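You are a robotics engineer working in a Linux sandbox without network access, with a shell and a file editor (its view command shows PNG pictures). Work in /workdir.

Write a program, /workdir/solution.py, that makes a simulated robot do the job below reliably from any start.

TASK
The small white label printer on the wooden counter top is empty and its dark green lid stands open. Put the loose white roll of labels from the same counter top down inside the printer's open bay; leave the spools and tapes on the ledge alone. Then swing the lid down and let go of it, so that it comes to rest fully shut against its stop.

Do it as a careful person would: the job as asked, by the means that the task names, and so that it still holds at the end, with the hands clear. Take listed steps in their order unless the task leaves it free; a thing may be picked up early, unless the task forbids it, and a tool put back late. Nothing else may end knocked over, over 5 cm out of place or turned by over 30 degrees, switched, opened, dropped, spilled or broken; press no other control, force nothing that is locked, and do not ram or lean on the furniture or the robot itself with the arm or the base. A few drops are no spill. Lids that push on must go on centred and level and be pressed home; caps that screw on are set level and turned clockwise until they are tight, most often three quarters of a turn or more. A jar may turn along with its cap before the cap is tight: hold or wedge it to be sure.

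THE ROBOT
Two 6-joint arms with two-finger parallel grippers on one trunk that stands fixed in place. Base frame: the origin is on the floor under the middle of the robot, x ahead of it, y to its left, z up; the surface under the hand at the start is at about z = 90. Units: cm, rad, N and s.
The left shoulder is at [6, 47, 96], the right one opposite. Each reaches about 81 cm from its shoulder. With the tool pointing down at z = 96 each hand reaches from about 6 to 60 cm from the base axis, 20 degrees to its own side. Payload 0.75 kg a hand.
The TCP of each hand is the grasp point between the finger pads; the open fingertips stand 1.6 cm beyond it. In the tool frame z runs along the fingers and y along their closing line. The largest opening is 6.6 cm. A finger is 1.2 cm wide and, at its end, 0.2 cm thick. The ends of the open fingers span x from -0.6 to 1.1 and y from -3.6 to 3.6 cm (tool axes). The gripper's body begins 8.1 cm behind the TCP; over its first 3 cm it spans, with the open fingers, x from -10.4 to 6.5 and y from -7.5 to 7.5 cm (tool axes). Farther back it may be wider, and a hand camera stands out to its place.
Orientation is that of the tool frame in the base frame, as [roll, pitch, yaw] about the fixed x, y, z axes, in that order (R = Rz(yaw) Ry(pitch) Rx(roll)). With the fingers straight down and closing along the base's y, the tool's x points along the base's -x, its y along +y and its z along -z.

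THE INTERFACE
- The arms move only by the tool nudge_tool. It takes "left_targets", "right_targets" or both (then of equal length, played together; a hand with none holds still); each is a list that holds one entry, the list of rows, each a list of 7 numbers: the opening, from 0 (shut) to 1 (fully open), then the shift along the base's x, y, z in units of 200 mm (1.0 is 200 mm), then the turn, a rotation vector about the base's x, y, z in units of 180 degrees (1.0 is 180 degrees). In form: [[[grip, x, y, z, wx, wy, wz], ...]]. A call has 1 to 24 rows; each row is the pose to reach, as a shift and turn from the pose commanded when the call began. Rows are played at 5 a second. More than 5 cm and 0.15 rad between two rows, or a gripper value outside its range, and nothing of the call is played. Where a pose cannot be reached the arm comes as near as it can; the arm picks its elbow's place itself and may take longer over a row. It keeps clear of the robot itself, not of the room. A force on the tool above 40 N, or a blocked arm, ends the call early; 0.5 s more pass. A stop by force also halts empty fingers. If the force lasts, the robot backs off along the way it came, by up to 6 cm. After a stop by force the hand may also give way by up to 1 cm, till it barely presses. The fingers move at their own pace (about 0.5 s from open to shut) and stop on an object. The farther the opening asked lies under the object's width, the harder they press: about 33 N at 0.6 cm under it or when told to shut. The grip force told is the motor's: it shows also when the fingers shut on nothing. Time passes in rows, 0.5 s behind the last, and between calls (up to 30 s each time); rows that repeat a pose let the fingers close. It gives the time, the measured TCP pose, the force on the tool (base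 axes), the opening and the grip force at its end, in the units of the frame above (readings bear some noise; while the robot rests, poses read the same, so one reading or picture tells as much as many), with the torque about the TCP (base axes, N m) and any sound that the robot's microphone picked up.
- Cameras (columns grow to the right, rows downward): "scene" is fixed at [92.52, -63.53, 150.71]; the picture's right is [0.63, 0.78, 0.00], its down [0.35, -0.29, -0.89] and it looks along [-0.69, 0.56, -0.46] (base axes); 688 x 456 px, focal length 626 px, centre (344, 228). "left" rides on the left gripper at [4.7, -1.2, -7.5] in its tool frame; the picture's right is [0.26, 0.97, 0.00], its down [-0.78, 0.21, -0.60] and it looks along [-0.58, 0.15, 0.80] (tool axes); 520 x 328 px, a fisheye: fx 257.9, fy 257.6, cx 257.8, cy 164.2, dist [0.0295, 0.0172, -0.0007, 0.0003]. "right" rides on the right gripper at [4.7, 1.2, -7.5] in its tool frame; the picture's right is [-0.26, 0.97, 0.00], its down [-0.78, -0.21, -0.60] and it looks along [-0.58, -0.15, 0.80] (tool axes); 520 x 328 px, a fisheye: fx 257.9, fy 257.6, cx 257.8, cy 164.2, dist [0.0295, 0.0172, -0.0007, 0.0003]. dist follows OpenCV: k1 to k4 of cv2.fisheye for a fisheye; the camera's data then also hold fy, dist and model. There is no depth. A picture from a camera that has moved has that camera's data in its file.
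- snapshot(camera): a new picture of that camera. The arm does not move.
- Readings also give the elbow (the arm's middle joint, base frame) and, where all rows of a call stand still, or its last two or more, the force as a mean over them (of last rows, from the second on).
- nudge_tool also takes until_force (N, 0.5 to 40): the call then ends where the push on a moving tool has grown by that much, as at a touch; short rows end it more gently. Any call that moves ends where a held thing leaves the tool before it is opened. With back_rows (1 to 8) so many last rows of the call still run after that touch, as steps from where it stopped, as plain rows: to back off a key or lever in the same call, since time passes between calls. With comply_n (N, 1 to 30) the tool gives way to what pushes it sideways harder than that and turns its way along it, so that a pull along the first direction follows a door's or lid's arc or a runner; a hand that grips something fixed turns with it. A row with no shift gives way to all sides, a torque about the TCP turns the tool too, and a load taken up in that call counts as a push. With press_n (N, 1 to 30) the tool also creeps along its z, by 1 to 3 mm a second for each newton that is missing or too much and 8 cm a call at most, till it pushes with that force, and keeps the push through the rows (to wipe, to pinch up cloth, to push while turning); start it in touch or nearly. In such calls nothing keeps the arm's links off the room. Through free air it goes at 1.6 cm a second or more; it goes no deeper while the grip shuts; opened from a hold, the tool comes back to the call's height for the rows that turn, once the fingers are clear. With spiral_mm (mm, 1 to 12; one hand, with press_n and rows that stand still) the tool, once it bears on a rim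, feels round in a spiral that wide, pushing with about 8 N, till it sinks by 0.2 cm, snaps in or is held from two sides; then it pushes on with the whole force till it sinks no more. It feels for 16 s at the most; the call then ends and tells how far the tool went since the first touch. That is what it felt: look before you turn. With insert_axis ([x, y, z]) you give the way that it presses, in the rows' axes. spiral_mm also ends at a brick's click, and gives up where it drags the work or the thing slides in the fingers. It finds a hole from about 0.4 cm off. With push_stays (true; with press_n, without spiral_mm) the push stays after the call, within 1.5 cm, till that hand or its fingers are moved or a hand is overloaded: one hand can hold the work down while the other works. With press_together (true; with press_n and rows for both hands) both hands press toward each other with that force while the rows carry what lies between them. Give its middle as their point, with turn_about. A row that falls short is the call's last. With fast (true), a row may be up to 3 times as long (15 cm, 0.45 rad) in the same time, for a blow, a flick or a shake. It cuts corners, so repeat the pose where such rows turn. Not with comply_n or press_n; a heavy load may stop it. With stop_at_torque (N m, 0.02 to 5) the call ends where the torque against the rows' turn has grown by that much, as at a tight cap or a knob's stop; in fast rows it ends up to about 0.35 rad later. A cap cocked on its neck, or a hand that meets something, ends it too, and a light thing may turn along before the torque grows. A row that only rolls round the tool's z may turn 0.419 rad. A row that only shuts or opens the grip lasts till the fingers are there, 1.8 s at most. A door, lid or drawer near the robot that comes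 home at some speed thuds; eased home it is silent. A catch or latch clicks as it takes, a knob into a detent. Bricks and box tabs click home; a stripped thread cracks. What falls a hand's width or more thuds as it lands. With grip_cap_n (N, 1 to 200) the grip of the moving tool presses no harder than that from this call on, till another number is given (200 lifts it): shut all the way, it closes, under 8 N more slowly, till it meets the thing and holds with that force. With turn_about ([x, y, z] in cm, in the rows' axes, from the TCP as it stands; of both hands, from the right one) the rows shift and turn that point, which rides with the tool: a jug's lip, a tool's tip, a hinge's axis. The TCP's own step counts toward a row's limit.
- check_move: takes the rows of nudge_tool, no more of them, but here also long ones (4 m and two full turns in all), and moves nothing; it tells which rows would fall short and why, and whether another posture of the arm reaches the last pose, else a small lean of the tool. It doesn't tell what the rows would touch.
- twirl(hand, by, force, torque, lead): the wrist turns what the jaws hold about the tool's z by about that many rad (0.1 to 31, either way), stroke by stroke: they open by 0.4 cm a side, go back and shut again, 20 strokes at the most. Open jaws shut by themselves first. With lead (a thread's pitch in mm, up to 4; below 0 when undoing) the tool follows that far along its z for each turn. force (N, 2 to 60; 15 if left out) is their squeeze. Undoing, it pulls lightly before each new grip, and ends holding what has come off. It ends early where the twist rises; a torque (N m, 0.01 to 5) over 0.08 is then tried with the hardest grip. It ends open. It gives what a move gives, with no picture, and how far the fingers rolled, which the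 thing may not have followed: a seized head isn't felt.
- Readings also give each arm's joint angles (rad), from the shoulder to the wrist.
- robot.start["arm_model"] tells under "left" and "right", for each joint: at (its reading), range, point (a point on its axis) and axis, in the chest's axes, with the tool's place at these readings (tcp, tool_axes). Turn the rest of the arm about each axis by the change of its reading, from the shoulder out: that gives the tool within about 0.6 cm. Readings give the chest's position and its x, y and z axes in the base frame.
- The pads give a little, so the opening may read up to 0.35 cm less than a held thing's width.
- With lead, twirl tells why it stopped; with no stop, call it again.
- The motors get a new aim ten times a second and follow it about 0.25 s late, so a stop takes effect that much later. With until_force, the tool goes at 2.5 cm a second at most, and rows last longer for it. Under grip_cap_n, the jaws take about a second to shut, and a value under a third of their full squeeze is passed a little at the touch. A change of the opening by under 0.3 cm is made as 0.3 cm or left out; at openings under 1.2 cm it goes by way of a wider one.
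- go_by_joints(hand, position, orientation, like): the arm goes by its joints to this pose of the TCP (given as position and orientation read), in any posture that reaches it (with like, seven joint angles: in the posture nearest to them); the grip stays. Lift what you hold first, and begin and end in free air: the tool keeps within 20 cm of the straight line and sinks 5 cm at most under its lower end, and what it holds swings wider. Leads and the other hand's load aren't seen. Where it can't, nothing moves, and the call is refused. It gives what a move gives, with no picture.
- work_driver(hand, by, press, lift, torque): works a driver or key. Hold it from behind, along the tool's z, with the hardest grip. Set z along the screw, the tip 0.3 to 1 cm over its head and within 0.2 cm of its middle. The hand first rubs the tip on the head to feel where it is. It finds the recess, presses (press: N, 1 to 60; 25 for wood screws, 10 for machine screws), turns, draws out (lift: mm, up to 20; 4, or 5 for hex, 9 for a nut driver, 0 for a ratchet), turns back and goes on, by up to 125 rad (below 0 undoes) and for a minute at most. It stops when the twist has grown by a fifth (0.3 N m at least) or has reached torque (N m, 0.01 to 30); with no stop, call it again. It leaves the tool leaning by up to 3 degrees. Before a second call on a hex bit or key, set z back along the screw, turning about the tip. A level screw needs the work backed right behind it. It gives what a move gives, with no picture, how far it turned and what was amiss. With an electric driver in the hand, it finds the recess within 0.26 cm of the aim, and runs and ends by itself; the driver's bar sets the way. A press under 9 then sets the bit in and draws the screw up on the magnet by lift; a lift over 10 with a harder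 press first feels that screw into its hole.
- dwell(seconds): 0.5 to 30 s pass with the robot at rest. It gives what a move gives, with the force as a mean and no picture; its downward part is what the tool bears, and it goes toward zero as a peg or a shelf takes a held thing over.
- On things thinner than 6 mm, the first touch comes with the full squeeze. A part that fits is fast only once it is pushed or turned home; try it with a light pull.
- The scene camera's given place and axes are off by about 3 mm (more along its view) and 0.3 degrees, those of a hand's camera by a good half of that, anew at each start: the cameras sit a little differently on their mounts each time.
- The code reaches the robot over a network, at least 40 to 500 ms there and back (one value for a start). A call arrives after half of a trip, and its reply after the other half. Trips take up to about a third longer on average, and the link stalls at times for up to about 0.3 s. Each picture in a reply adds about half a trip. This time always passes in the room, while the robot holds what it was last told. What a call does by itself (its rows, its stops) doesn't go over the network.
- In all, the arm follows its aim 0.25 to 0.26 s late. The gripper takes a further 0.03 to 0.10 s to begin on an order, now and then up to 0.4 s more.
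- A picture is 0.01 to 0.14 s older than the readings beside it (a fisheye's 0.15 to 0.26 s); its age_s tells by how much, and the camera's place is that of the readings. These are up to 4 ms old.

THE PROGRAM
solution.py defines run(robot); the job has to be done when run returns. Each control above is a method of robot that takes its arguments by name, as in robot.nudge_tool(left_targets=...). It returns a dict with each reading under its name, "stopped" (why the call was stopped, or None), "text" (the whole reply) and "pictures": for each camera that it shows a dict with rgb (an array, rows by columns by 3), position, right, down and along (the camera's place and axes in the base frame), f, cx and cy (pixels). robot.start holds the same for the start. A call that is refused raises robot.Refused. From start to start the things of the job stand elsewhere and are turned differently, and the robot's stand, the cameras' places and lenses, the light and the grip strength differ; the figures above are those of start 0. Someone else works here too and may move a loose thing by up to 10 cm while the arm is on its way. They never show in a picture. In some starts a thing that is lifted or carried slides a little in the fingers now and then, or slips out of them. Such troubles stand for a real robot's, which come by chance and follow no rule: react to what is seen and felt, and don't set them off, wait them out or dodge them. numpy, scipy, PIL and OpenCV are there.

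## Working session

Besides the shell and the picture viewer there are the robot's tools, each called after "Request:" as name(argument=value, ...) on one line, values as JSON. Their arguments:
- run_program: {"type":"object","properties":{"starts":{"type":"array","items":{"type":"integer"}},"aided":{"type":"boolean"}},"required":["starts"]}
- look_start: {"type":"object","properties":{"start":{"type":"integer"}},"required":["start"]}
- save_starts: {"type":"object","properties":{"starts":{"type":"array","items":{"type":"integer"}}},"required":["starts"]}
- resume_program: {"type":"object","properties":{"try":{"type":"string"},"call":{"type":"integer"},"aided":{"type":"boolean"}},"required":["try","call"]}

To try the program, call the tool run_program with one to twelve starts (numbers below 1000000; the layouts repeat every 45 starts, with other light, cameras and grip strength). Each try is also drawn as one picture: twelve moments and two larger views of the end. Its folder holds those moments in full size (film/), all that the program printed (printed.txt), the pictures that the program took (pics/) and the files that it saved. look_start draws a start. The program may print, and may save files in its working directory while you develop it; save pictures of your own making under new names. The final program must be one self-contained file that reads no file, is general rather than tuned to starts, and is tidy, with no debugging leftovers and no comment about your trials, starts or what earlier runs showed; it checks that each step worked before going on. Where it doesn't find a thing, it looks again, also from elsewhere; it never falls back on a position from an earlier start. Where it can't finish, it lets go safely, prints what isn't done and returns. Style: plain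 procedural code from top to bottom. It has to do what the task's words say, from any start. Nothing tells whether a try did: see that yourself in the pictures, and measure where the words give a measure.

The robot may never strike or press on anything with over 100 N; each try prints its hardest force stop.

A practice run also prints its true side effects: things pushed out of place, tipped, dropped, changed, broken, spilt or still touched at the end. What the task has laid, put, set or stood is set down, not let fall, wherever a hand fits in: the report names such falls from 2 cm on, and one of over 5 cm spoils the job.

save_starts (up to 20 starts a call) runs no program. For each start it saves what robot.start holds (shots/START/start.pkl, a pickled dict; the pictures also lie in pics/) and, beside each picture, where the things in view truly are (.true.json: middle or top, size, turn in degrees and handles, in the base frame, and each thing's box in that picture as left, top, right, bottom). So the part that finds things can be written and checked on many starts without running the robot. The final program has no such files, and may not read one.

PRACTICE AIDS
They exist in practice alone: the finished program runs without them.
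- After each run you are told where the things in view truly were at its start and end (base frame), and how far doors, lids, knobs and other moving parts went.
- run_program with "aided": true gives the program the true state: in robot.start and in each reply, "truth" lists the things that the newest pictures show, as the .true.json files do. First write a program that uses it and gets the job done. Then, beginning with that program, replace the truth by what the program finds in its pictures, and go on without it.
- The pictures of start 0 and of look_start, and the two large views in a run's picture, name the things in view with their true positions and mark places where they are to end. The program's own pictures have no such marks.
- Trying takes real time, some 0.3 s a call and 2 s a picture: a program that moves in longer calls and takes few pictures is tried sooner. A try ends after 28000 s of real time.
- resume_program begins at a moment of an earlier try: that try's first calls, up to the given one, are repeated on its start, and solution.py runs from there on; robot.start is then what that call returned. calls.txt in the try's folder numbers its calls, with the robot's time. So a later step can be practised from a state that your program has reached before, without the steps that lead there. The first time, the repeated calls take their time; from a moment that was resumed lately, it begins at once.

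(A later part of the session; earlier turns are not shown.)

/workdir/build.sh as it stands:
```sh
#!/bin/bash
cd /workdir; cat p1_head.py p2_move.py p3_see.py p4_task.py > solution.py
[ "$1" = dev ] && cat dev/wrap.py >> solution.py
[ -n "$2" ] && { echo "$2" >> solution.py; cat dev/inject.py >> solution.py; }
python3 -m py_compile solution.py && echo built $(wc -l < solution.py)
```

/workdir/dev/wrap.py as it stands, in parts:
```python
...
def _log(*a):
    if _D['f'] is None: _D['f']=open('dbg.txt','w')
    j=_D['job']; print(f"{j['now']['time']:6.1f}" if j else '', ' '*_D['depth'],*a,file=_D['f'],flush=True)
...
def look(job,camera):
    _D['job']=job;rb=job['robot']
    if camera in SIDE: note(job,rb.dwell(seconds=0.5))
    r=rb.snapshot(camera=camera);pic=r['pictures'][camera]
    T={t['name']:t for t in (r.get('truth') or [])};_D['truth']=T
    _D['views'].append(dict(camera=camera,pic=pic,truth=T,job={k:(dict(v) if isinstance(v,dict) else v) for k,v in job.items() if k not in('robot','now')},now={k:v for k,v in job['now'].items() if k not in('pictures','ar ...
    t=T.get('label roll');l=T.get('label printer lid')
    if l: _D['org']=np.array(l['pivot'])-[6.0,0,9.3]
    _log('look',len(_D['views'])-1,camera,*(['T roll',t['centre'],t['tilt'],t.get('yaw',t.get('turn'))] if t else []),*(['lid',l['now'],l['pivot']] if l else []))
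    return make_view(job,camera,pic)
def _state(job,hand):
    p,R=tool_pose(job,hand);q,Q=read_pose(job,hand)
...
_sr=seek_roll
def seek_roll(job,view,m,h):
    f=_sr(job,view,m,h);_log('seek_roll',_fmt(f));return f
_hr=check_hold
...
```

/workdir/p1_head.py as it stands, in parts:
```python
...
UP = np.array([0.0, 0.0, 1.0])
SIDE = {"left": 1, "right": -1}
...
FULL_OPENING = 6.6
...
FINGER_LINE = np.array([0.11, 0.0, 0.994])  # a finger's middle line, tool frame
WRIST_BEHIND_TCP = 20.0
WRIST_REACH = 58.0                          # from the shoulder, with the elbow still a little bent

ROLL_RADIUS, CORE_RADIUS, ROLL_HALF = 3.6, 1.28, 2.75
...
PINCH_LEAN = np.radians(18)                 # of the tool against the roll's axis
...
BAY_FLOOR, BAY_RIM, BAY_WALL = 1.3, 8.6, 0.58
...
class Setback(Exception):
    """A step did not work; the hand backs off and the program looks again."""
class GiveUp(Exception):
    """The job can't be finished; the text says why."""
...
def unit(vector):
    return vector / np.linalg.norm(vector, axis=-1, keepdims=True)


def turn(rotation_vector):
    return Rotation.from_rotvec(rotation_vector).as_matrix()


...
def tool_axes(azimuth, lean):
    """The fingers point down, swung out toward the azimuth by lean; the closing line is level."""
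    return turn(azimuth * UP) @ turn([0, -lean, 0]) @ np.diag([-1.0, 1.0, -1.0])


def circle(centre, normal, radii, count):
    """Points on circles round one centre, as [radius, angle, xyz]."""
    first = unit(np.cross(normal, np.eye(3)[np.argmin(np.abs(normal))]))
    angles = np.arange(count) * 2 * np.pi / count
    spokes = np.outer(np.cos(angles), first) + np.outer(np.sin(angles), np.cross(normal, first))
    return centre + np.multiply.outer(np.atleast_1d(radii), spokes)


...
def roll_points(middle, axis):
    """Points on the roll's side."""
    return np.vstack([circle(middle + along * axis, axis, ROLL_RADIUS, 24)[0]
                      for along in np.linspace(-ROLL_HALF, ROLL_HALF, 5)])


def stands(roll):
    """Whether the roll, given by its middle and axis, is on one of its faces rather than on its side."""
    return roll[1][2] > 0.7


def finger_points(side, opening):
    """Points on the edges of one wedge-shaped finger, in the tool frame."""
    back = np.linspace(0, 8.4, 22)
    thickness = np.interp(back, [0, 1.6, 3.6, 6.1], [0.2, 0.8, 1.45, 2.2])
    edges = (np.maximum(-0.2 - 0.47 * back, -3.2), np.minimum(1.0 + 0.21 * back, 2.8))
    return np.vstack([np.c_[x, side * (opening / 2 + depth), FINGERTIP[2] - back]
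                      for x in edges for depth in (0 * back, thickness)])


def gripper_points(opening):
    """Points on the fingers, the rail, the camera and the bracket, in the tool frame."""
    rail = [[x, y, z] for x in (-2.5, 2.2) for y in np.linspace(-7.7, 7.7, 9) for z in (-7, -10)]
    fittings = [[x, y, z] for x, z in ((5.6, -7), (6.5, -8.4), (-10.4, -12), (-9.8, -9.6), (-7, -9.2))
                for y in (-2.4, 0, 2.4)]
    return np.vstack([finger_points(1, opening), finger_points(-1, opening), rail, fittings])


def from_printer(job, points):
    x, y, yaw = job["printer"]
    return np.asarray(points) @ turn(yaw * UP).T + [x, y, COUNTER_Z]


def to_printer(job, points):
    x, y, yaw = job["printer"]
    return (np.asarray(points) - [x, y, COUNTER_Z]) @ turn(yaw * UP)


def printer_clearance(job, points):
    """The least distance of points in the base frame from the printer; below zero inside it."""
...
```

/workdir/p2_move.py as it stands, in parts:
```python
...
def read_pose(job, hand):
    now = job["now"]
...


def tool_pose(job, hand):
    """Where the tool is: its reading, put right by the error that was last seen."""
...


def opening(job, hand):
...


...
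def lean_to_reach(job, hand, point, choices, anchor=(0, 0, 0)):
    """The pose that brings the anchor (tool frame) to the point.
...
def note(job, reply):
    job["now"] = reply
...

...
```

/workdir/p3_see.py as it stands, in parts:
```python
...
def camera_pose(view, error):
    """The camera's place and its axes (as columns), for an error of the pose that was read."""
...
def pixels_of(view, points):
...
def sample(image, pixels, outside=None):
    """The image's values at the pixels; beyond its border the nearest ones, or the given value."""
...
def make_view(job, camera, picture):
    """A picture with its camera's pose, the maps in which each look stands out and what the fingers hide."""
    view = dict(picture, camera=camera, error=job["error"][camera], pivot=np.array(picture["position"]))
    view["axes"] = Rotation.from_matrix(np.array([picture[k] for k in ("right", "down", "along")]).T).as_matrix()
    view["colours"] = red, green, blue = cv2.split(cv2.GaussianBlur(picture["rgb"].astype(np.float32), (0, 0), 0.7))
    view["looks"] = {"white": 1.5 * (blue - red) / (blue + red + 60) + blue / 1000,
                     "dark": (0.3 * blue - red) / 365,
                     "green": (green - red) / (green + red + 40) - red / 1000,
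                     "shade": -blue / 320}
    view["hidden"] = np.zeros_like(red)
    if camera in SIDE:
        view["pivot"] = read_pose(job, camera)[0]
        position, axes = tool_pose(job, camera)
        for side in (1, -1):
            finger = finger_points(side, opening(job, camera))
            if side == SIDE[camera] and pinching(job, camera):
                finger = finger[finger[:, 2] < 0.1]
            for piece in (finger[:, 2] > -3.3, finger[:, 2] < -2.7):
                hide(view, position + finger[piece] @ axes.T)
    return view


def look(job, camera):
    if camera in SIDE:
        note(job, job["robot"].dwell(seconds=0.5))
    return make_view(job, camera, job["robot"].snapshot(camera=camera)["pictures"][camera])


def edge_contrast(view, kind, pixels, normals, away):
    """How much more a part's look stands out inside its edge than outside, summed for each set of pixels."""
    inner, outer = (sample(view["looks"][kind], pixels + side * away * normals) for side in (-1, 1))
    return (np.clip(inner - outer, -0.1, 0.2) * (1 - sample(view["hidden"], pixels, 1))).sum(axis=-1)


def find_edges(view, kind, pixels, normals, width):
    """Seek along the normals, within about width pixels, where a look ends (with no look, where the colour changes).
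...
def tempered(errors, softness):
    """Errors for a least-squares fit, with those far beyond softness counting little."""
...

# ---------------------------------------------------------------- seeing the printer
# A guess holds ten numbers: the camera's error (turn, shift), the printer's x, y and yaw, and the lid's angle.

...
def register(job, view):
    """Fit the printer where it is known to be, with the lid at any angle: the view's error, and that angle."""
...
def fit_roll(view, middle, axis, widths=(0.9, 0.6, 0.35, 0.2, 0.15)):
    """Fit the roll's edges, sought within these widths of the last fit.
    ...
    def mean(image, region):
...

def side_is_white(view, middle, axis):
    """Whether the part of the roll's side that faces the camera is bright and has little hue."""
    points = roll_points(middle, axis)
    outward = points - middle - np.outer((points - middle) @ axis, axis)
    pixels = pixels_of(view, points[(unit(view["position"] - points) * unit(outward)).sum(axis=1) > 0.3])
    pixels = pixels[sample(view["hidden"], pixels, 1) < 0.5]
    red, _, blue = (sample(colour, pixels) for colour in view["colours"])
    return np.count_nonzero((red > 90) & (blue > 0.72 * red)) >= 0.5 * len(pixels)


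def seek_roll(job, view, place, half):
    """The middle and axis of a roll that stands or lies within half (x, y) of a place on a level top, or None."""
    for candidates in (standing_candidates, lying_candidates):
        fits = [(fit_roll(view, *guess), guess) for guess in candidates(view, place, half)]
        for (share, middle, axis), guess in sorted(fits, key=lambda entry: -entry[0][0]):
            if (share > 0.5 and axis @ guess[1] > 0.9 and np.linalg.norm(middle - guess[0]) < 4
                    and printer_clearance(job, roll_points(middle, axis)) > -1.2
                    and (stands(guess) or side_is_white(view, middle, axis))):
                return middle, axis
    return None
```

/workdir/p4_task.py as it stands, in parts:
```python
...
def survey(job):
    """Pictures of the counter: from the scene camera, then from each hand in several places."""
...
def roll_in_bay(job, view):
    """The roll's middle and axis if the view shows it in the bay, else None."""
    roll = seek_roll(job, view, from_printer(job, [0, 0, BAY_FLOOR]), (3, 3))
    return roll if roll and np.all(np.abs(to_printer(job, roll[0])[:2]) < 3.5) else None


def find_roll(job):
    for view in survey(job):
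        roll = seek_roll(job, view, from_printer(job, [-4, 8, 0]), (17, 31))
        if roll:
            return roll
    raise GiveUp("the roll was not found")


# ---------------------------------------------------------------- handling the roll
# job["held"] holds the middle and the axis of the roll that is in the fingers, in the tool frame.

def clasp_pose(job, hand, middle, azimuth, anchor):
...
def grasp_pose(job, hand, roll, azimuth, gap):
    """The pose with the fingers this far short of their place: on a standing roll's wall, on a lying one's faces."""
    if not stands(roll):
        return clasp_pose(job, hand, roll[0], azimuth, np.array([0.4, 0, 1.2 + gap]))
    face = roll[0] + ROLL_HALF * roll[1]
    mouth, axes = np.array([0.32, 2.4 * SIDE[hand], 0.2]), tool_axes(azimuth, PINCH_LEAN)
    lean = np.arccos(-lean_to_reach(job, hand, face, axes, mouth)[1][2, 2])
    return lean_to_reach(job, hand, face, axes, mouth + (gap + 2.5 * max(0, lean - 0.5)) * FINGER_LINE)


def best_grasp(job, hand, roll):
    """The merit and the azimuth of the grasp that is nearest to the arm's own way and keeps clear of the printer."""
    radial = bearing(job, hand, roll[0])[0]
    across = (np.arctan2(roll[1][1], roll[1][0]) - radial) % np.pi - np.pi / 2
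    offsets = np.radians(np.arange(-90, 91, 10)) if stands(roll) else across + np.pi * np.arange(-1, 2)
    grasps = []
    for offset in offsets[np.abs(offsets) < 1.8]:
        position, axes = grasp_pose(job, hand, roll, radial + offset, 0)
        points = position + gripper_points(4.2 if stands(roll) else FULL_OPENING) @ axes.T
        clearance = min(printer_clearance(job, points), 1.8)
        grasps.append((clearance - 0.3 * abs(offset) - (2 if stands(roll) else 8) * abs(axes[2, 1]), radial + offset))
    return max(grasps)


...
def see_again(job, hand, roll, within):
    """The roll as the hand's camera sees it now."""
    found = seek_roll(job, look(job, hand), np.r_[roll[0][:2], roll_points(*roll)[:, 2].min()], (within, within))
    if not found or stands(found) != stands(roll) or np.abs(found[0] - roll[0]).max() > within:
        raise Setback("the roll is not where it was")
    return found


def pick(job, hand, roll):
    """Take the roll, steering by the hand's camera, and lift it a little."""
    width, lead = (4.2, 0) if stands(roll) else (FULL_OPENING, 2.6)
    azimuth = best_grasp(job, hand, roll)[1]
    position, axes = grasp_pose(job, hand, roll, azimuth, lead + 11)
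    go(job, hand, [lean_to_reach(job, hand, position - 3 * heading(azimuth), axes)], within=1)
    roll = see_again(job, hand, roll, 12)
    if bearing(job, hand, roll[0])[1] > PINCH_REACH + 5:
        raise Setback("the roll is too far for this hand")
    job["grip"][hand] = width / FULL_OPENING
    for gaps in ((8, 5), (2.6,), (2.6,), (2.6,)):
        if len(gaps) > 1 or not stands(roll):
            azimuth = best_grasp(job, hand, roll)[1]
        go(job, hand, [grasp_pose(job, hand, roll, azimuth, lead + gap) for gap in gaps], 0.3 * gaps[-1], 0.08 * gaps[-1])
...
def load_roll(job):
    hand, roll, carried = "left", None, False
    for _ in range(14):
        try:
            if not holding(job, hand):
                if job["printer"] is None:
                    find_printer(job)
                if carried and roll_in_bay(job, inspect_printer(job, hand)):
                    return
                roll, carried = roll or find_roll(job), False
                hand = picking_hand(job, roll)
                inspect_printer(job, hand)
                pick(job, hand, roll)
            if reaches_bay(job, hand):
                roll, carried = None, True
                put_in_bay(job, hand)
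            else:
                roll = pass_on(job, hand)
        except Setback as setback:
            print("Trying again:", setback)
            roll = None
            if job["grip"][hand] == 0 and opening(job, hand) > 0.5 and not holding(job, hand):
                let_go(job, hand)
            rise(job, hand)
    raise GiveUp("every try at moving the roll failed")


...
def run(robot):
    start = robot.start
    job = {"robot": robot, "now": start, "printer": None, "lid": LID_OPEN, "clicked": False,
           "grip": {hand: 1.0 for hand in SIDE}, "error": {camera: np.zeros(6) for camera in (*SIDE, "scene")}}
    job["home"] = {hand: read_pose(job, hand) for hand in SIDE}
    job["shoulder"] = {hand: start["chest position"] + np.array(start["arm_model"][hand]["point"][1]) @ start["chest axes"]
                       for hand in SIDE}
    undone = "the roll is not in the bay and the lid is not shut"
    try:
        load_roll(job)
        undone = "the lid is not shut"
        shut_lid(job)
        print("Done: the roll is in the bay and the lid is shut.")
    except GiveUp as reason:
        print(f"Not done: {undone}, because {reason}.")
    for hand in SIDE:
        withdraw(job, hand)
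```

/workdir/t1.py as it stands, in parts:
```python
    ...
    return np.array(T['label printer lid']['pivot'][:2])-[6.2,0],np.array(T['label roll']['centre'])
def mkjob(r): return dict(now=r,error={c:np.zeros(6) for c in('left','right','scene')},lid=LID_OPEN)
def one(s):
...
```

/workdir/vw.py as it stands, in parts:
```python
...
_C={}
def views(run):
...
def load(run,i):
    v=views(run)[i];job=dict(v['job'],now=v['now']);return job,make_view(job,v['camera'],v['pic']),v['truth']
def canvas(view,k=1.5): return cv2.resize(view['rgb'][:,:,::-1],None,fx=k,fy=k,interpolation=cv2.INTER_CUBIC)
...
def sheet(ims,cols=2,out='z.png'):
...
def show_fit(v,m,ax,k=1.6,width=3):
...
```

```bash
cd /workdir && cp p1_head.py dev/p1_v2.py && cp p3_see.py dev/p3_v2.py && cp p4_task.py dev/p4_v2.py && python3 - <<'EOF'
s=open('p1_head.py').read()
s=s.replace("""WRIST_BEHIND_TCP = 20.0
""","""FINGER_EDGES = np.array([[[-1.17, 0.285, -1.4], [-0.21, 0.024, 1.35]],  # a finger's outline as its camera sees it:
                         [[0.07, 0.0, 1.6], [0.66, 0.0, 1.6]],          # the ends of three edges, with y
                         [[0.9, 0.375, 1.35], [1.46, 1.53, -1.4]]])     # counted outward from the pad
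WRIST_BEHIND_TCP = 20.0
""")
s=s.replace("""    edges = (np.maximum(-0.2 - 0.47 * back, -3.2), np.minimum(1.0 + 0.21 * back, 2.8))""","""    edges = (np.maximum(-0.2 - 0.4 * back, -3.2), np.minimum(0.9 + 0.21 * back, 2.8))""")
s=s.replace("[0.2, 0.8, 1.45, 2.2]","[0.27, 0.94, 1.6, 2.2]")
open('p1_head.py','w').write(s)

s=open('p3_see.py').read()
s=s.replace("""        view["pivot"] = read_pose(job, camera)[0]
        position, axes = tool_pose(job, camera)
""","""        view["pivot"], read_axes = read_pose(job, camera)
        view["position"] = view["position"] + read_axes @ job["mount"][camera]
        position, axes = tool_pose(job, camera)
""")
old=s[s.index("def look(job"):s.index("def edge_contrast")]
s=s.replace(old,"")
s=s.replace("""# ---------------------------------------------------------------- seeing the printer
""",'''def fit_mount(job, hand, view):
    """Learn from the outline of the open fingers how the hand's camera sits on its mount."""
    position, axes = tool_pose(job, hand)
    edges = np.linspace(FINGER_EDGES[:, 0], FINGER_EDGES[:, 1], 10, axis=1) + [0, opening(job, hand) / 2, 0]
    points = np.array([edges, (edges * [1, -1, 1])[:, ::-1]])
    normals = unit(np.gradient(pixels_of(view, position + points @ axes.T), axis=2)[..., ::-1] * [1, -1]).reshape(-1, 2)
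    unhidden = dict(view, hidden=0 * view["hidden"])

    def outline(change):
        return pixels_of(view, position + (points.reshape(-1, 3) - change) @ axes.T)

    def distances(change):
        return ((outline(change) - pixels) * normals).sum(axis=1)

    def misfit(change):
        return np.r_[tempered(weights * distances(change), width / 5), (job["mount"][hand] + change) / 0.3]

    change = np.zeros(3)
    for width in (14, 8, 4, 2.5):
        pixels, weights = find_edges(unhidden, "shade", outline(change), normals, width)
        change = least_squares(misfit, change, method="lm", max_nfev=200).x
    if np.mean((np.abs(distances(change)) < 1) & (weights > 0)) > 0.7:
        job["mount"][hand] = job["mount"][hand] + change


def look(job, camera):
    if camera in SIDE:
        note(job, job["robot"].dwell(seconds=0.5))
    picture = job["robot"].snapshot(camera=camera)["pictures"][camera]
    if camera in SIDE and job["grip"][camera] == 1:
        fit_mount(job, camera, make_view(job, camera, picture))
    return make_view(job, camera, picture)


# ---------------------------------------------------------------- seeing the printer
''')
open('p3_see.py','w').write(s)
s=open('p4_task.py').read()
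s=s.replace("""           "grip": {hand: 1.0 for hand in SIDE}, "error": {camera: np.zeros(6) for camera in (*SIDE, "scene")}}""","""           "grip": {hand: 1.0 for hand in SIDE}, "mount": {hand: np.zeros(3) for hand in SIDE},
           "error": {camera: np.zeros(6) for camera in (*SIDE, "scene")}}""")
s=s.replace("np.array([0.32, 2.4 * SIDE[hand], 0.2])","np.array([0.38, 2.55 * SIDE[hand], 0.2])")
open('p4_task.py','w').write(s)
s=open('dev/wrap.py').read()
s=s.replace("""    return make_view(job,camera,pic)
def _state""","""    if camera in SIDE and job['grip'][camera]==1:
        fit_mount(job,camera,make_view(job,camera,pic));_log('mount',job['mount'][camera])
    return make_view(job,camera,pic)
def _state""")
open('dev/wrap.py','w').write(s)
s=open('vw.py').read()
s=s.replace("job=dict(v['job'],now=v['now']);return","job=dict(v['job'],now=v['now']);job.setdefault('mount',{h:np.zeros(3) for h in SIDE});return")
open('vw.py','w').write(s)
EOF
./build.sh dev; cat > t6.py <<'EOF'
exec(open('vw.py').read())
import time
keys,M=pickle.load(open('dev/mounts.pkl','rb'));E=[];rej=0;T=0
for (run,h),k in keys.items():
    for i,v in enumerate(views(run)):
        if v['camera']==h and v['job']['grip'][h]==1:
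            job,V,_=load(run,i);t=time.time();fit_mount(job,h,V);T+=time.time()-t
            if not job['mount'][h].any(): rej+=1;print('rej',run,i,end='; ');continue
            E.append(job['mount'][h]-M[k])
            if np.abs(E[-1]).max()>.15: print(run,i,E[-1])
    _C.clear()
E=np.array(E);print(len(E),rej,E.mean(0),E.std(0),T/len(E))
EOF
python3 t6.py
```

```text
built 1162
rej 010_start10 21; rej 010_start15 2; rej 010_start27 2; rej 012_start22 9; rej 012_start24 3; rej 012_start24 15; rej 013_start30 11; rej 014_start28 2; rej 014_start33 4; rej 014_start33 32; rej 014_start34 32; rej 014_start34 20; 304 12 [-0.01  0.    0.01] [0.02 0.02 0.03] 0.009335403379641082
```

```bash
cd /workdir && python3 - <<'EOF'
s=open('p3_see.py').read()
old=s[s.index('def seek_roll'):]
new='''def seek_roll(job, view, place, half):
    """The middle and axis of a roll that stands or lies within half (x, y) of a place on a level top, or None."""
    eye = camera_pose(view, view["error"])[0]
    for candidates in (standing_candidates, lying_candidates):
        fits = [(fit_roll(view, *guess), guess) for guess in candidates(view, place, half)]
        for (share, middle, axis), guess in sorted(fits, key=lambda entry: -entry[0][0]):
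            fitting = share > 0.5 and axis @ guess[1] > 0.9 and np.linalg.norm(middle - guess[0]) < 4
            in_the_open = (printer_clearance(job, roll_points(middle, axis)) > -1.2
                           and printer_clearance(job, np.linspace(eye, middle + ROLL_HALF * UP, 300)) > -0.2)
            if fitting and in_the_open and (stands(guess) or side_is_white(view, middle, axis)):
                return middle, axis
    return None


'''
open('p3_see.py','w').write(s.replace(old,new))
s=open('p4_task.py').read()
old=s[s.index('def find_roll'):s.index('# ---------------------------------------------------------------- handling')]
new='''def find_roll(job):
    """Seek the roll on the counter, the printer and its tray, but not where a close look has twice shown none."""
    for view in survey(job):
        for place, half in (((-4, 8, 0), (17, 31)), ((-2, 0, 8), (9, 7)), ((-13, 0, 3), (3, 6))):
            roll = seek_roll(job, view, from_printer(job, place), half)
            if roll and sum(np.linalg.norm(roll[0] - empty) < 3 for empty in job["empty"]) < 2:
                return roll
    raise GiveUp("the roll was not found")


'''
s=s.replace(old,new)
s=s.replace("""np.abs(found[0] - roll[0]).max() > within:
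""","""np.abs(found[0] - roll[0]).max() > within:
        job["empty"].append(roll[0])
""")
s=s.replace(""""clicked": False,
""",""""clicked": False, "empty": [],
""")
old=s[s.index('    face = roll[0] + ROLL_HALF * roll[1]\n    mouth'):s.index('def best_grasp')]
new='''    middle, axis = roll
    face, mouth = middle + ROLL_HALF * axis, np.array([0.38, 2.55 * SIDE[hand], 0.2])
    axes = turn(np.cross(UP, axis)) @ tool_axes(azimuth, PINCH_LEAN)
    lean = np.arccos(-lean_to_reach(job, hand, face, axes, mouth)[1][:, 2] @ axis)
    return lean_to_reach(job, hand, face, axes, mouth + (gap + 2.5 * max(0, lean - 0.5)) * FINGER_LINE)


'''
s=s.replace(old,new)
s=s.replace("(2 if stands(roll) else 8) * abs(axes[2, 1]), radial + offset))","skew, radial + offset))")
s=s.replace("""        grasps.append((clearance""","""        skew = 2 * abs(axes[:, 1] @ roll[1]) if stands(roll) else 8 * abs(axes[2, 1])
        grasps.append((clearance""")
open('p4_task.py','w').write(s)
EOF
./build.sh dev; cat > t7.py <<'EOF'
exec(open('vw.py').read())
import time
run='014_start34'
for i in (12,13,14,15,17,18,19,22):
    job,v,T=load(run,i);c=np.array(T['label roll']['centre']) if 'label roll' in T else None
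    out=[]
    for place, half in (((-4, 8, 0), (17, 31)), ((-2, 0, 8), (9, 7)), ((-13, 0, 3), (3, 6))):
        r=seek_roll(job,v,from_printer(job,place),half);out.append(r and np.r_[r[0],r[1]])
    print(i,v['camera'],c,out)
EOF
python3 t7.py; sed -i 's/def mkjob(r): return dict(now=r,/def mkjob(r): return dict(now=r,mount={h:np.zeros(3) for h in SIDE},/' t1.py; OMP_NUM_THREADS=1 python3 t1.py | grep -c None
```

```text
built 1169
12 left [ 49.7   5.9 101.4] [None, array([ 49.9 ,   5.63, 101.52,  -0.01,   0.01,   1.  ]), None]
13 scene [ 49.7   5.9 101.4] [None, array([ 49.3 ,   4.82, 100.84,   0.04,   0.03,   1.  ]), None]
14 left [ 49.7   5.9 101.4] [array([62.41,  1.7 , 93.88,  0.53,  0.85,  0.  ]), array([ 49.74,   4.56, 102.45,  -0.01,   0.12,   0.99]), None]
15 left [ 49.7   5.9 101.4] [None, array([ 49.99,   5.54, 101.38,  -0.02,   0.01,   1.  ]), None]
17 scene [ 49.7   5.9 101.4] [None, None, None]
18 left [ 49.7   5.9 101.4] [array([62.78,  1.38, 94.28,  0.51,  0.86, -0.02]), array([ 49.27,   4.79, 102.57,   0.03,   0.12,   0.99]), None]
19 right [ 49.7   5.9 101.4] [None, None, None]
22 left [ 49.7   5.9 101.4] [array([62.81,  1.19, 93.28,  0.54,  0.84, -0.01]), array([ 49.28,   4.73, 102.5 ,   0.02,   0.12,   0.99]), None]
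4
```

```bash
cd /workdir && cat > tmp1.py <<'EOF'
exec(open('vw.py').read())
ims=[]
for i in (14,19):
    job,v,T=load('014_start34',i)
    r=seek_roll(job,v,from_printer(job,(-4,8,0)),(17,31))
    if r: print(fit_roll(v,*r));im=show_fit(v,*r,k=4)[560:1312,200:1100]
    else: im=canvas(v,1.7)
    ims.append(im)
sheet(ims)
EOF
python3 tmp1.py
```

```text
(np.float64(0.5382641005245122), array([62.52,  1.64, 93.75]), array([0.53, 0.85, 0.01]))
```

View /workdir/z.png

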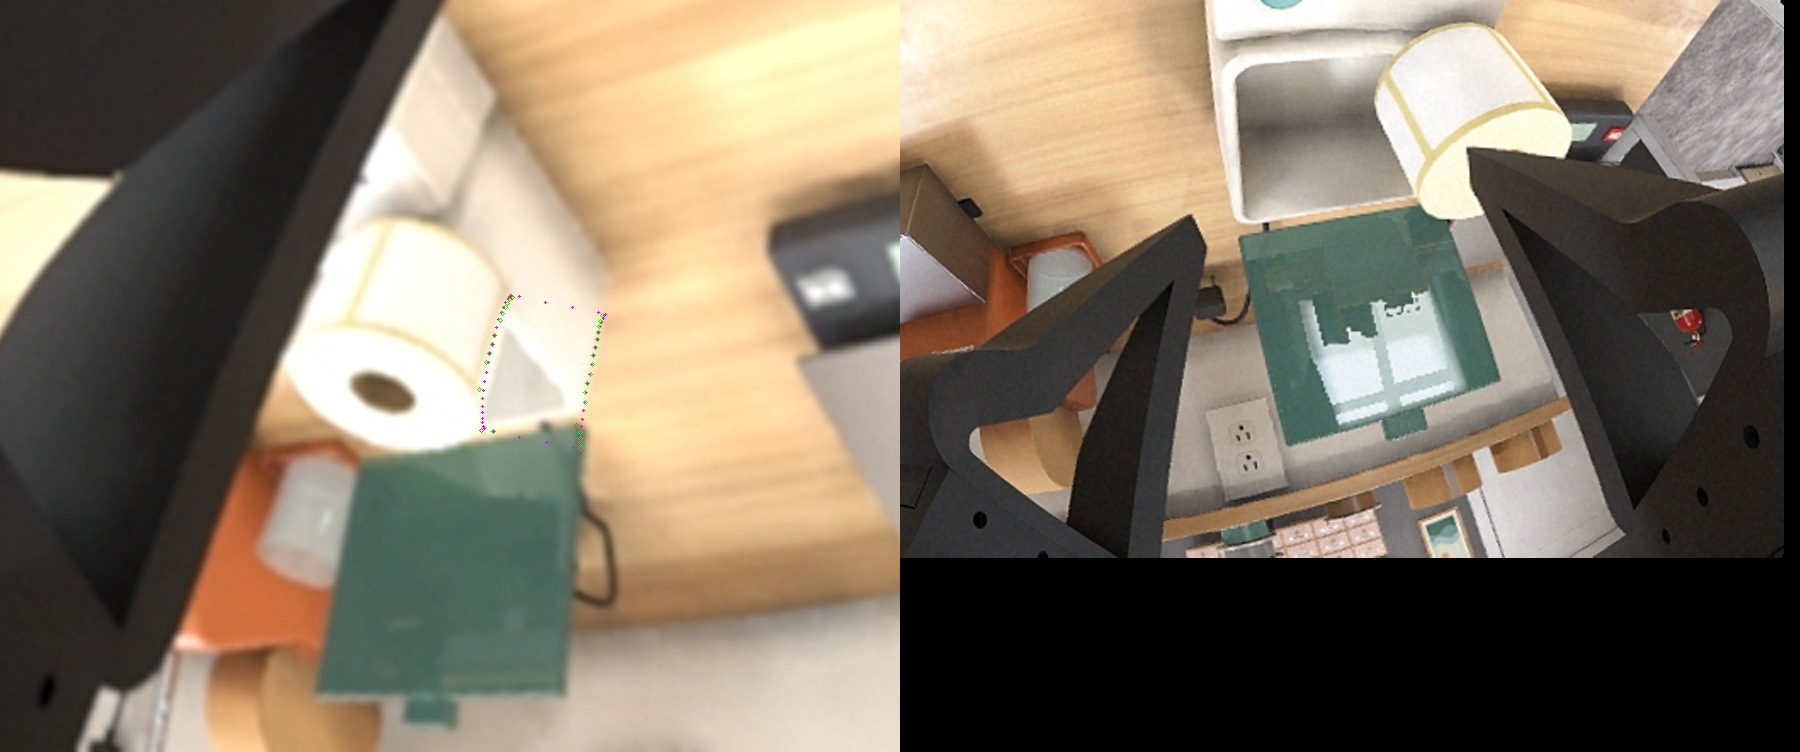

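```bash
cd /workdir && python3 - <<'EOF'
s=open('p3_see.py').read()
old=s[s.index('def seek_roll'):]
new='''def seek_roll(job, view, areas):
    """The middle and axis of a roll that stands or lies in one of the level areas (place, half x and y), or None."""
    eye = camera_pose(view, view["error"])[0]
    for candidates, shown in ((standing_candidates, ROLL_HALF * UP), (lying_candidates, 0 * UP)):
        fits = [(fit_roll(view, *guess), guess) for area in areas for guess in candidates(view, *area)]
        for (share, middle, axis), guess in sorted(fits, key=lambda entry: -entry[0][0]):
            fitting = share > 0.5 and axis @ guess[1] > 0.9 and np.linalg.norm(middle - guess[0]) < 4
            in_the_open = (printer_clearance(job, roll_points(middle, axis)) > -1.2
                           and printer_clearance(job, np.linspace(eye, middle + shown, 300)) > -0.1)
            if fitting and in_the_open and (stands(guess) or side_is_white(view, middle, axis)):
                return middle, axis
    return None


'''
open('p3_see.py','w').write(s.replace(old,new))
s=open('p4_task.py').read()
old=s[s.index('def find_roll'):s.index('# ---------------------------------------------------------------- handling')]
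new='''def find_roll(job):
    """Seek the roll on the counter, the printer and its tray, but not where a close look has twice shown none."""
    areas = [(from_printer(job, place), half)
             for place, half in (((-4, 8, 0), (17, 31)), ((-2, 0, 8), (9, 7)), ((-13, 0, 3), (3, 6)))]
    for view in survey(job):
        roll = seek_roll(job, view, areas)
        if roll and sum(np.linalg.norm(roll[0] - empty) < 3 for empty in job["empty"]) < 2:
            return roll
    raise GiveUp("the roll was not found")


'''
s=s.replace(old,new)
s=s.replace("seek_roll(job, view, from_printer(job, [0, 0, BAY_FLOOR]), (3, 3))","seek_roll(job, view, [(from_printer(job, [0, 0, BAY_FLOOR]), (3, 3))])")
s=s.replace("""    found = seek_roll(job, look(job, hand), np.r_[roll[0][:2], roll_points(*roll)[:, 2].min()], (within, within))
""","""    foot = np.r_[roll[0][:2], roll_points(*roll)[:, 2].min()]
    found = seek_roll(job, look(job, hand), [(foot, (within, within))])
""")
open('p4_task.py','w').write(s)
s=open('dev/wrap.py').read()
s=s.replace("""def seek_roll(job,view,m,h):
    f=_sr(job,view,m,h)""","""def seek_roll(job,view,a):
    f=_sr(job,view,a)""")
open('dev/wrap.py','w').write(s)
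EOF
./build.sh dev; cat > t7.py <<'EOF'
# wide search on every recorded view without a roll in the fingers
exec(open('vw.py').read())
import glob,os
from multiprocessing import Pool
def one(run):
    out=[];st=[0,0,0]
    for i,w in enumerate(views(run)):
        if w['job']['printer'] is None or (w['camera']!='scene' and w['job']['grip'][w['camera']]!=1) or w['job']['lid']<1: continue
        job,v,T=load(run,i)
        if w['camera']!='scene': fit_mount(job,w['camera'],v)
        job['mount']={h:np.zeros(3) for h in SIDE}
        c=np.array(T['label roll']['centre']) if 'label roll' in T else None
        r=seek_roll(job,v,[(from_printer(job,p),h) for p,h in (((-4, 8, 0), (17, 31)), ((-2, 0, 8), (9, 7)), ((-13, 0, 3), (3, 6)))])
        if r is None: st[2]+=1
        elif c is None or np.linalg.norm(r[0]-c)>2.5: st[1]+=1;out.append(f"{run} {i} {w['camera']} true {c} found {r[0]} {r[1]} rel {to_printer(job,r[0])} {fit_roll(v,*r)[0]:.2f}")
        else: st[0]+=1
    _C.clear();return out,st
S=np.zeros(3)
for out,st in Pool(2).imap(one,[os.path.basename(d) for d in sorted(glob.glob(sys.argv[1]))]):
    S+=st
    for o in out: print(o)
print('right wrong none',S)
EOF
OMP_NUM_THREADS=1 python3 t7.py 'runs/01[1-4]_*'
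```

```text
built 1171
012_start16 2 left true [38.6 19.6 92.7] found [ 41.58   6.45 103.37] [-0.02  1.   -0.01] rel [-6.93  4.42 13.37] 0.47
012_start18 6 left true [39.1 21.3 92.7] found [ 50.49   1.89 100.52] [ 0.06  1.   -0.06] rel [-3.41  4.38 10.52] 0.42
012_start19 12 left true [48.3  2.1 94.1] found [52.15  5.99 96.66] [-0.01  1.    0.  ] rel [3.44 3.92 6.66] 0.45
012_start21 2 left true [37.7 28.4 92.7] found [ 41.68   6.25 103.37] [-0.02  1.   -0.03] rel [-6.81  4.33 13.37] 0.54
012_start21 17 left true [48.3  2.4 94.1] found [53.63  5.65 95.46] [ 0.01  1.   -0.04] rel [5.14 3.69 5.46] 0.50
012_start23 12 left true [47.5  6.8 94.1] found [53.91 10.25 95.68] [ 0.01  1.   -0.  ] rel [4.71 3.84 5.68] 0.53
012_start24 16 left true [48.3  2.5 94.1] found [52.78  5.51 96.05] [ 0.01  1.   -0.01] rel [4.28 3.82 6.05] 0.52
014_start34 30 left true [54.   2.5 94.6] found [54.76 40.34 94.39] [-0.02  0.98  0.19] rel [ 1.64 38.64  4.39] 0.59
014_start34 31 left true [54.   2.5 94.6] found [ 49.41   5.82 101.52] [ 0.03  1.   -0.03] rel [-4.24  4.21 11.52] 0.55
014_start34 38 left true [54.   2.5 94.6] found [54.18 40.19 95.87] [-0.02  0.99  0.16] rel [ 1.06 38.5   5.87] 0.56
014_start34 46 left true [54.   2.5 94.6] found [56.11 40.04 96.13] [-0.01  0.99  0.16] rel [ 2.98 38.32  6.13] 0.58
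014_start34 48 left true [54.   2.5 94.6] found [59.14 41.21 93.08] [-0.01  1.    0.06] rel [ 6.03 39.44  3.08] 0.48
014_start34 54 left true [54.   2.5 94.6] found [56.19 40.06 96.1 ] [-0.01  0.99  0.16] rel [ 3.07 38.34  6.1 ] 0.56
014_start34 62 left true [54.   2.5 94.6] found [54.73 40.35 95.09] [-0.03  0.98  0.19] rel [ 1.62 38.65  5.09] 0.64
014_start34 70 left true [54.   2.5 94.6] found [54.53 40.31 95.01] [-0.01  0.99  0.17] rel [ 1.42 38.61  5.01] 0.55
014_start34 78 left true [54.   2.5 94.6] found [54.58 40.28 95.23] [-0.03  0.98  0.18] rel [ 1.46 38.58  5.23] 0.61
014_start34 86 left true [54.   2.5 94.6] found [54.48 40.3  95.08] [-0.02  0.98  0.17] rel [ 1.37 38.6   5.08] 0.59
014_start34 88 left true [54.   2.5 94.6] found [56.89 41.22 93.21] [-0.01  1.    0.01] rel [ 3.79 39.49  3.21] 0.51
014_start34 94 left true [54.   2.5 94.6] found [54.61 40.31 94.75] [-0.01  0.98  0.18] rel [ 1.49 38.62  4.75] 0.62
014_start34 97 left true [54.   2.5 94.6] found [57.53 41.58 93.75] [-0.    1.   -0.06] rel [ 4.43 39.84  3.75] 0.45
right wrong none [192.  20.  93.]
```

```bash
cd /workdir && grep -E "look|!!|> pick" runs/014_start34/dbg.txt | sed -n 20,48p | cut -c1-110; cat > tmp1.py <<'EOF'
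exec(open('vw.py').read())
ims=[];run='014_start34'
for i,w in enumerate(views(run)):
    t=w['truth'].get('label roll')
    if t and t['centre'][2]<96 and i>25 and len(ims)<6 and i<42:
        job,v,T=load(run,i);r=seek_roll(job,v,[(from_printer(job,[0,0,BAY_FLOOR]),(3,3))])
        print(i,v['camera'],t['centre'],t['tilt'],r,r and fit_roll(v,*r)[0])
        im=show_fit(v,*r,k=2) if r else canvas(v,2)
        u=pixels_of(v,np.array([t['centre']]))[0]*2;x0=int(np.clip(u[0]-200,0,im.shape[1]-400));y0=int(np.clip(u[1]-170,0,im.shape[0]-340));ims.append(im[y0:y0+340,x0:x0+400])
sheet(ims,3)
EOF
python3 tmp1.py
```

```text
 105.2   look 16 left T roll [49.7, 5.9, 101.4] 1 75.0 lid 98.1 [59.4, 2.0, 99.3]
 108.4   look 17 scene T roll [49.7, 5.9, 101.4] 1 75.0 lid 98.1 [59.4, 2.0, 99.3]
 117.2   look 18 left T roll [49.7, 5.9, 101.4] 1 75.0 lid 98.1 [59.4, 2.0, 99.3]
 128.0   look 19 right T roll [49.7, 5.9, 101.4] 1 75.0 lid 98.1 [59.4, 2.0, 99.3]
 128.0  > pick right ([59.9  -6.07 94.26], [-0.22  0.17  0.96])
 133.6   look 20 right T roll [49.7, 5.9, 101.4] 1 75.0 lid 98.1 [59.4, 2.0, 99.3]
 133.6   look 21 scene T roll [49.7, 5.9, 101.4] 1 75.0 lid 98.1 [59.4, 2.0, 99.3]
 148.9   look 22 left T roll [49.7, 5.9, 101.4] 1 75.0 lid 98.1 [59.4, 2.0, 99.3]
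 157.3   look 23 left T roll [49.7, 5.9, 101.4] 1 75.0 lid 98.1 [59.4, 2.0, 99.3]
 157.3  > pick left ([62.81  1.19 93.28], [ 0.54  0.84 -0.01])
 164.1   look 24 left T roll [54.0, 2.5, 94.6] 90 -5.0 lid 98.2 [59.4, 2.0, 99.3]
 168.9   look 25 scene T roll [54.0, 2.5, 94.6] 90 -5.0 lid 98.2 [59.4, 2.0, 99.3]
 177.3   look 26 left T roll [54.0, 2.5, 94.6] 90 -5.0 lid 98.2 [59.4, 2.0, 99.3]
 184.4   look 27 left T roll [54.0, 2.5, 94.6] 90 -5.0 lid 98.2 [59.4, 2.0, 99.3]
 192.8   look 28 left T roll [54.0, 2.5, 94.6] 90 -5.0 lid 98.2 [59.4, 2.0, 99.3]
 199.7   look 29 left T roll [54.0, 2.5, 94.6] 90 -5.0 lid 98.2 [59.4, 2.0, 99.3]
 207.1   look 30 left T roll [54.0, 2.5, 94.6] 90 -5.0 lid 98.2 [59.4, 2.0, 99.3]
 215.1   look 31 left T roll [54.0, 2.5, 94.6] 90 -5.0 lid 98.2 [59.4, 2.0, 99.3]
 215.1  > pick left ([54.76 40.34 94.39], [-0.02  0.98  0.19])
 222.5   look 32 left T roll [54.0, 2.5, 94.6] 90 -5.0 lid 98.2 [59.4, 2.0, 99.3]
 222.5   look 33 scene T roll [54.0, 2.5, 94.6] 90 -5.0 lid 98.2 [59.4, 2.0, 99.3]
 231.7   look 34 left T roll [54.0, 2.5, 94.6] 90 -5.0 lid 98.2 [59.4, 2.0, 99.3]
 238.8   look 35 left T roll [54.0, 2.5, 94.6] 90 -5.0 lid 98.2 [59.4, 2.0, 99.3]
 247.0   look 36 left T roll [54.0, 2.5, 94.6] 90 -5.0 lid 98.2 [59.4, 2.0, 99.3]
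 254.1   look 37 left T roll [54.0, 2.5, 94.6] 90 -5.0 lid 98.2 [59.4, 2.0, 99.3]
 261.8   look 38 left T roll [54.0, 2.5, 94.6] 90 -5.0 lid 98.2 [59.4, 2.0, 99.3]
 270.0   look 39 left T roll [54.0, 2.5, 94.6] 90 -5.0 lid 98.2 [59.4, 2.0, 99.3]
 270.0  > pick left ([54.18 40.19 95.87], [-0.02  0.99  0.16])
 275.9   look 40 left T roll [54.0, 2.5, 94.6] 90 -5.0 lid 98.2 [59.4, 2.0, 99.3]
26 left [54.0, 2.5, 94.6] 90 None None
27 left [54.0, 2.5, 94.6] 90 None None
28 left [54.0, 2.5, 94.6] 90 None None
29 left [54.0, 2.5, 94.6] 90 None None
30 left [54.0, 2.5, 94.6] 90 None None
31 left [54.0, 2.5, 94.6] 90 (array([55.14,  1.9 , 94.12]), array([ 0.07,  1.  , -0.01])) 0.6311072474995325
```

View /workdir/z.png

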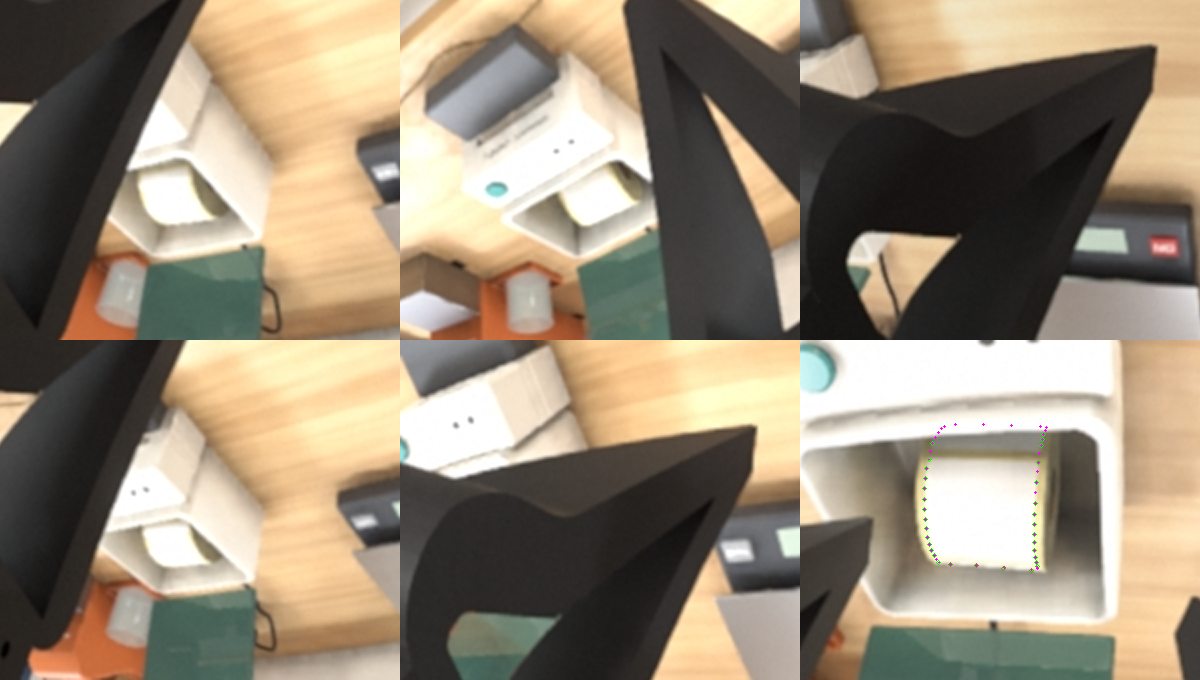

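```bash
cd /workdir && python3 - <<'EOF'
s=open('p3_see.py').read()
old=s[s.index('def side_is_white'):s.index('def seek_roll')]
new='''def shows_labels(view, middle, axis):
    """Whether the roll's side looks right: white labels, with the yellow backing showing along both rims."""
    spokes = circle(np.zeros(3), axis, 1, 36)[0]
    facing = middle + ROLL_RADIUS * spokes[spokes @ unit(view["position"] - middle) > 0.4]
    pixels = pixels_of(view, facing + np.outer([0, 0.97, -0.97], ROLL_HALF * axis)[:, None])
    pixels = pixels[:, sample(view["hidden"], pixels, 1).max(axis=0) < 0.5]
    red, green, blue = (sample(colour, pixels) for colour in view["colours"])
    yellow = green - blue
    right = (red[0] > 90) & (blue[0] > 0.72 * red[0]) & (yellow[1:].min(axis=0) > yellow[0] + 10)
    return right.sum() > max(2, 0.45 * len(right))


'''
s=s.replace(old,new).replace("side_is_white(view","shows_labels(view")
open('p3_see.py','w').write(s)
s=open('p4_task.py').read()
old=s[s.index("        position, axes = grasp_pose(job, hand, roll, radial + offset, 0)"):s.index("        skew = ")]
new='''        position, axes = grasp_pose(job, hand, roll, radial + offset, 0)
        points = position + gripper_points(4.2 if stands(roll) else FULL_OPENING) @ axes.T
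        clearance = min(1.8, *(printer_clearance(job, points - back * axes[:, 2]) for back in (0, 4, 8, 12)))
'''
s=s.replace(old,new)
s=s.replace("""    azimuth = best_grasp(job, hand, roll)[1]
    position, axes = grasp_pose(job, hand, roll, azimuth, lead + 11)
""","""    merit, azimuth = best_grasp(job, hand, roll)
    if merit < -1:
        job["empty"].append(roll[0])
        raise Setback("there is no room to take the roll")
    position, axes = grasp_pose(job, hand, roll, azimuth, lead + 11)
""")
s=s.replace("roll, carried = roll or find_roll(job), False","roll = roll or find_roll(job)")
open('p4_task.py','w').write(s)
EOF
./build.sh dev; OMP_NUM_THREADS=1 python3 t7.py 'runs/01[1-4]_*'; cat > t8.py <<'EOF'
# roll_in_bay on every recorded close view of the printer
exec(open('vw.py').read())
import glob,os
from multiprocessing import Pool
def one(run):
    out=[]
    for i,w in enumerate(views(run)):
        h=w['camera']
        if w['job']['printer'] is None or h=='scene' or w['job']['grip'][h]!=1 or w['job']['lid']<1: continue
        job,v,T=load(run,i);p=to_printer(job,tool_pose(job,h)[0])
        if np.linalg.norm(p-[-8,5*SIDE[h],19])>3: continue
        f,s=register(job,v)
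        if s<.42 or f[9]<1: continue
        v['error']=f[:6];t=T.get('label roll');inb=bool(t and np.abs(to_printer(job,t['centre'])-[0,0,4]).max()<3)
        r=roll_in_bay(job,v);out.append((inb,bool(r),bool(t and 30<t['tilt']<150),f'{run} {i}',r and fit_roll(v,*r)[0]))
    _C.clear();return out
R=sum(Pool(2).imap(one,[os.path.basename(d) for d in sorted(glob.glob(sys.argv[1]))]),[])
from collections import Counter
print(Counter(r[:3] for r in R));print([r for r in R if r[0]!=r[1]]);print(np.sort([r[4] for r in R if r[1]])[:12])
EOF
OMP_NUM_THREADS=1 python3 t8.py 'runs/01[0-4]_*'
```

```text
built 1176
right wrong none [193.   0. 112.]
Counter({(False, False, False): 72, (True, True, False): 50, (True, True, True): 9})
[]
[0.57 0.57 0.58 0.59 0.59 0.6  0.6  0.6  0.61 0.61 0.61 0.62]
```

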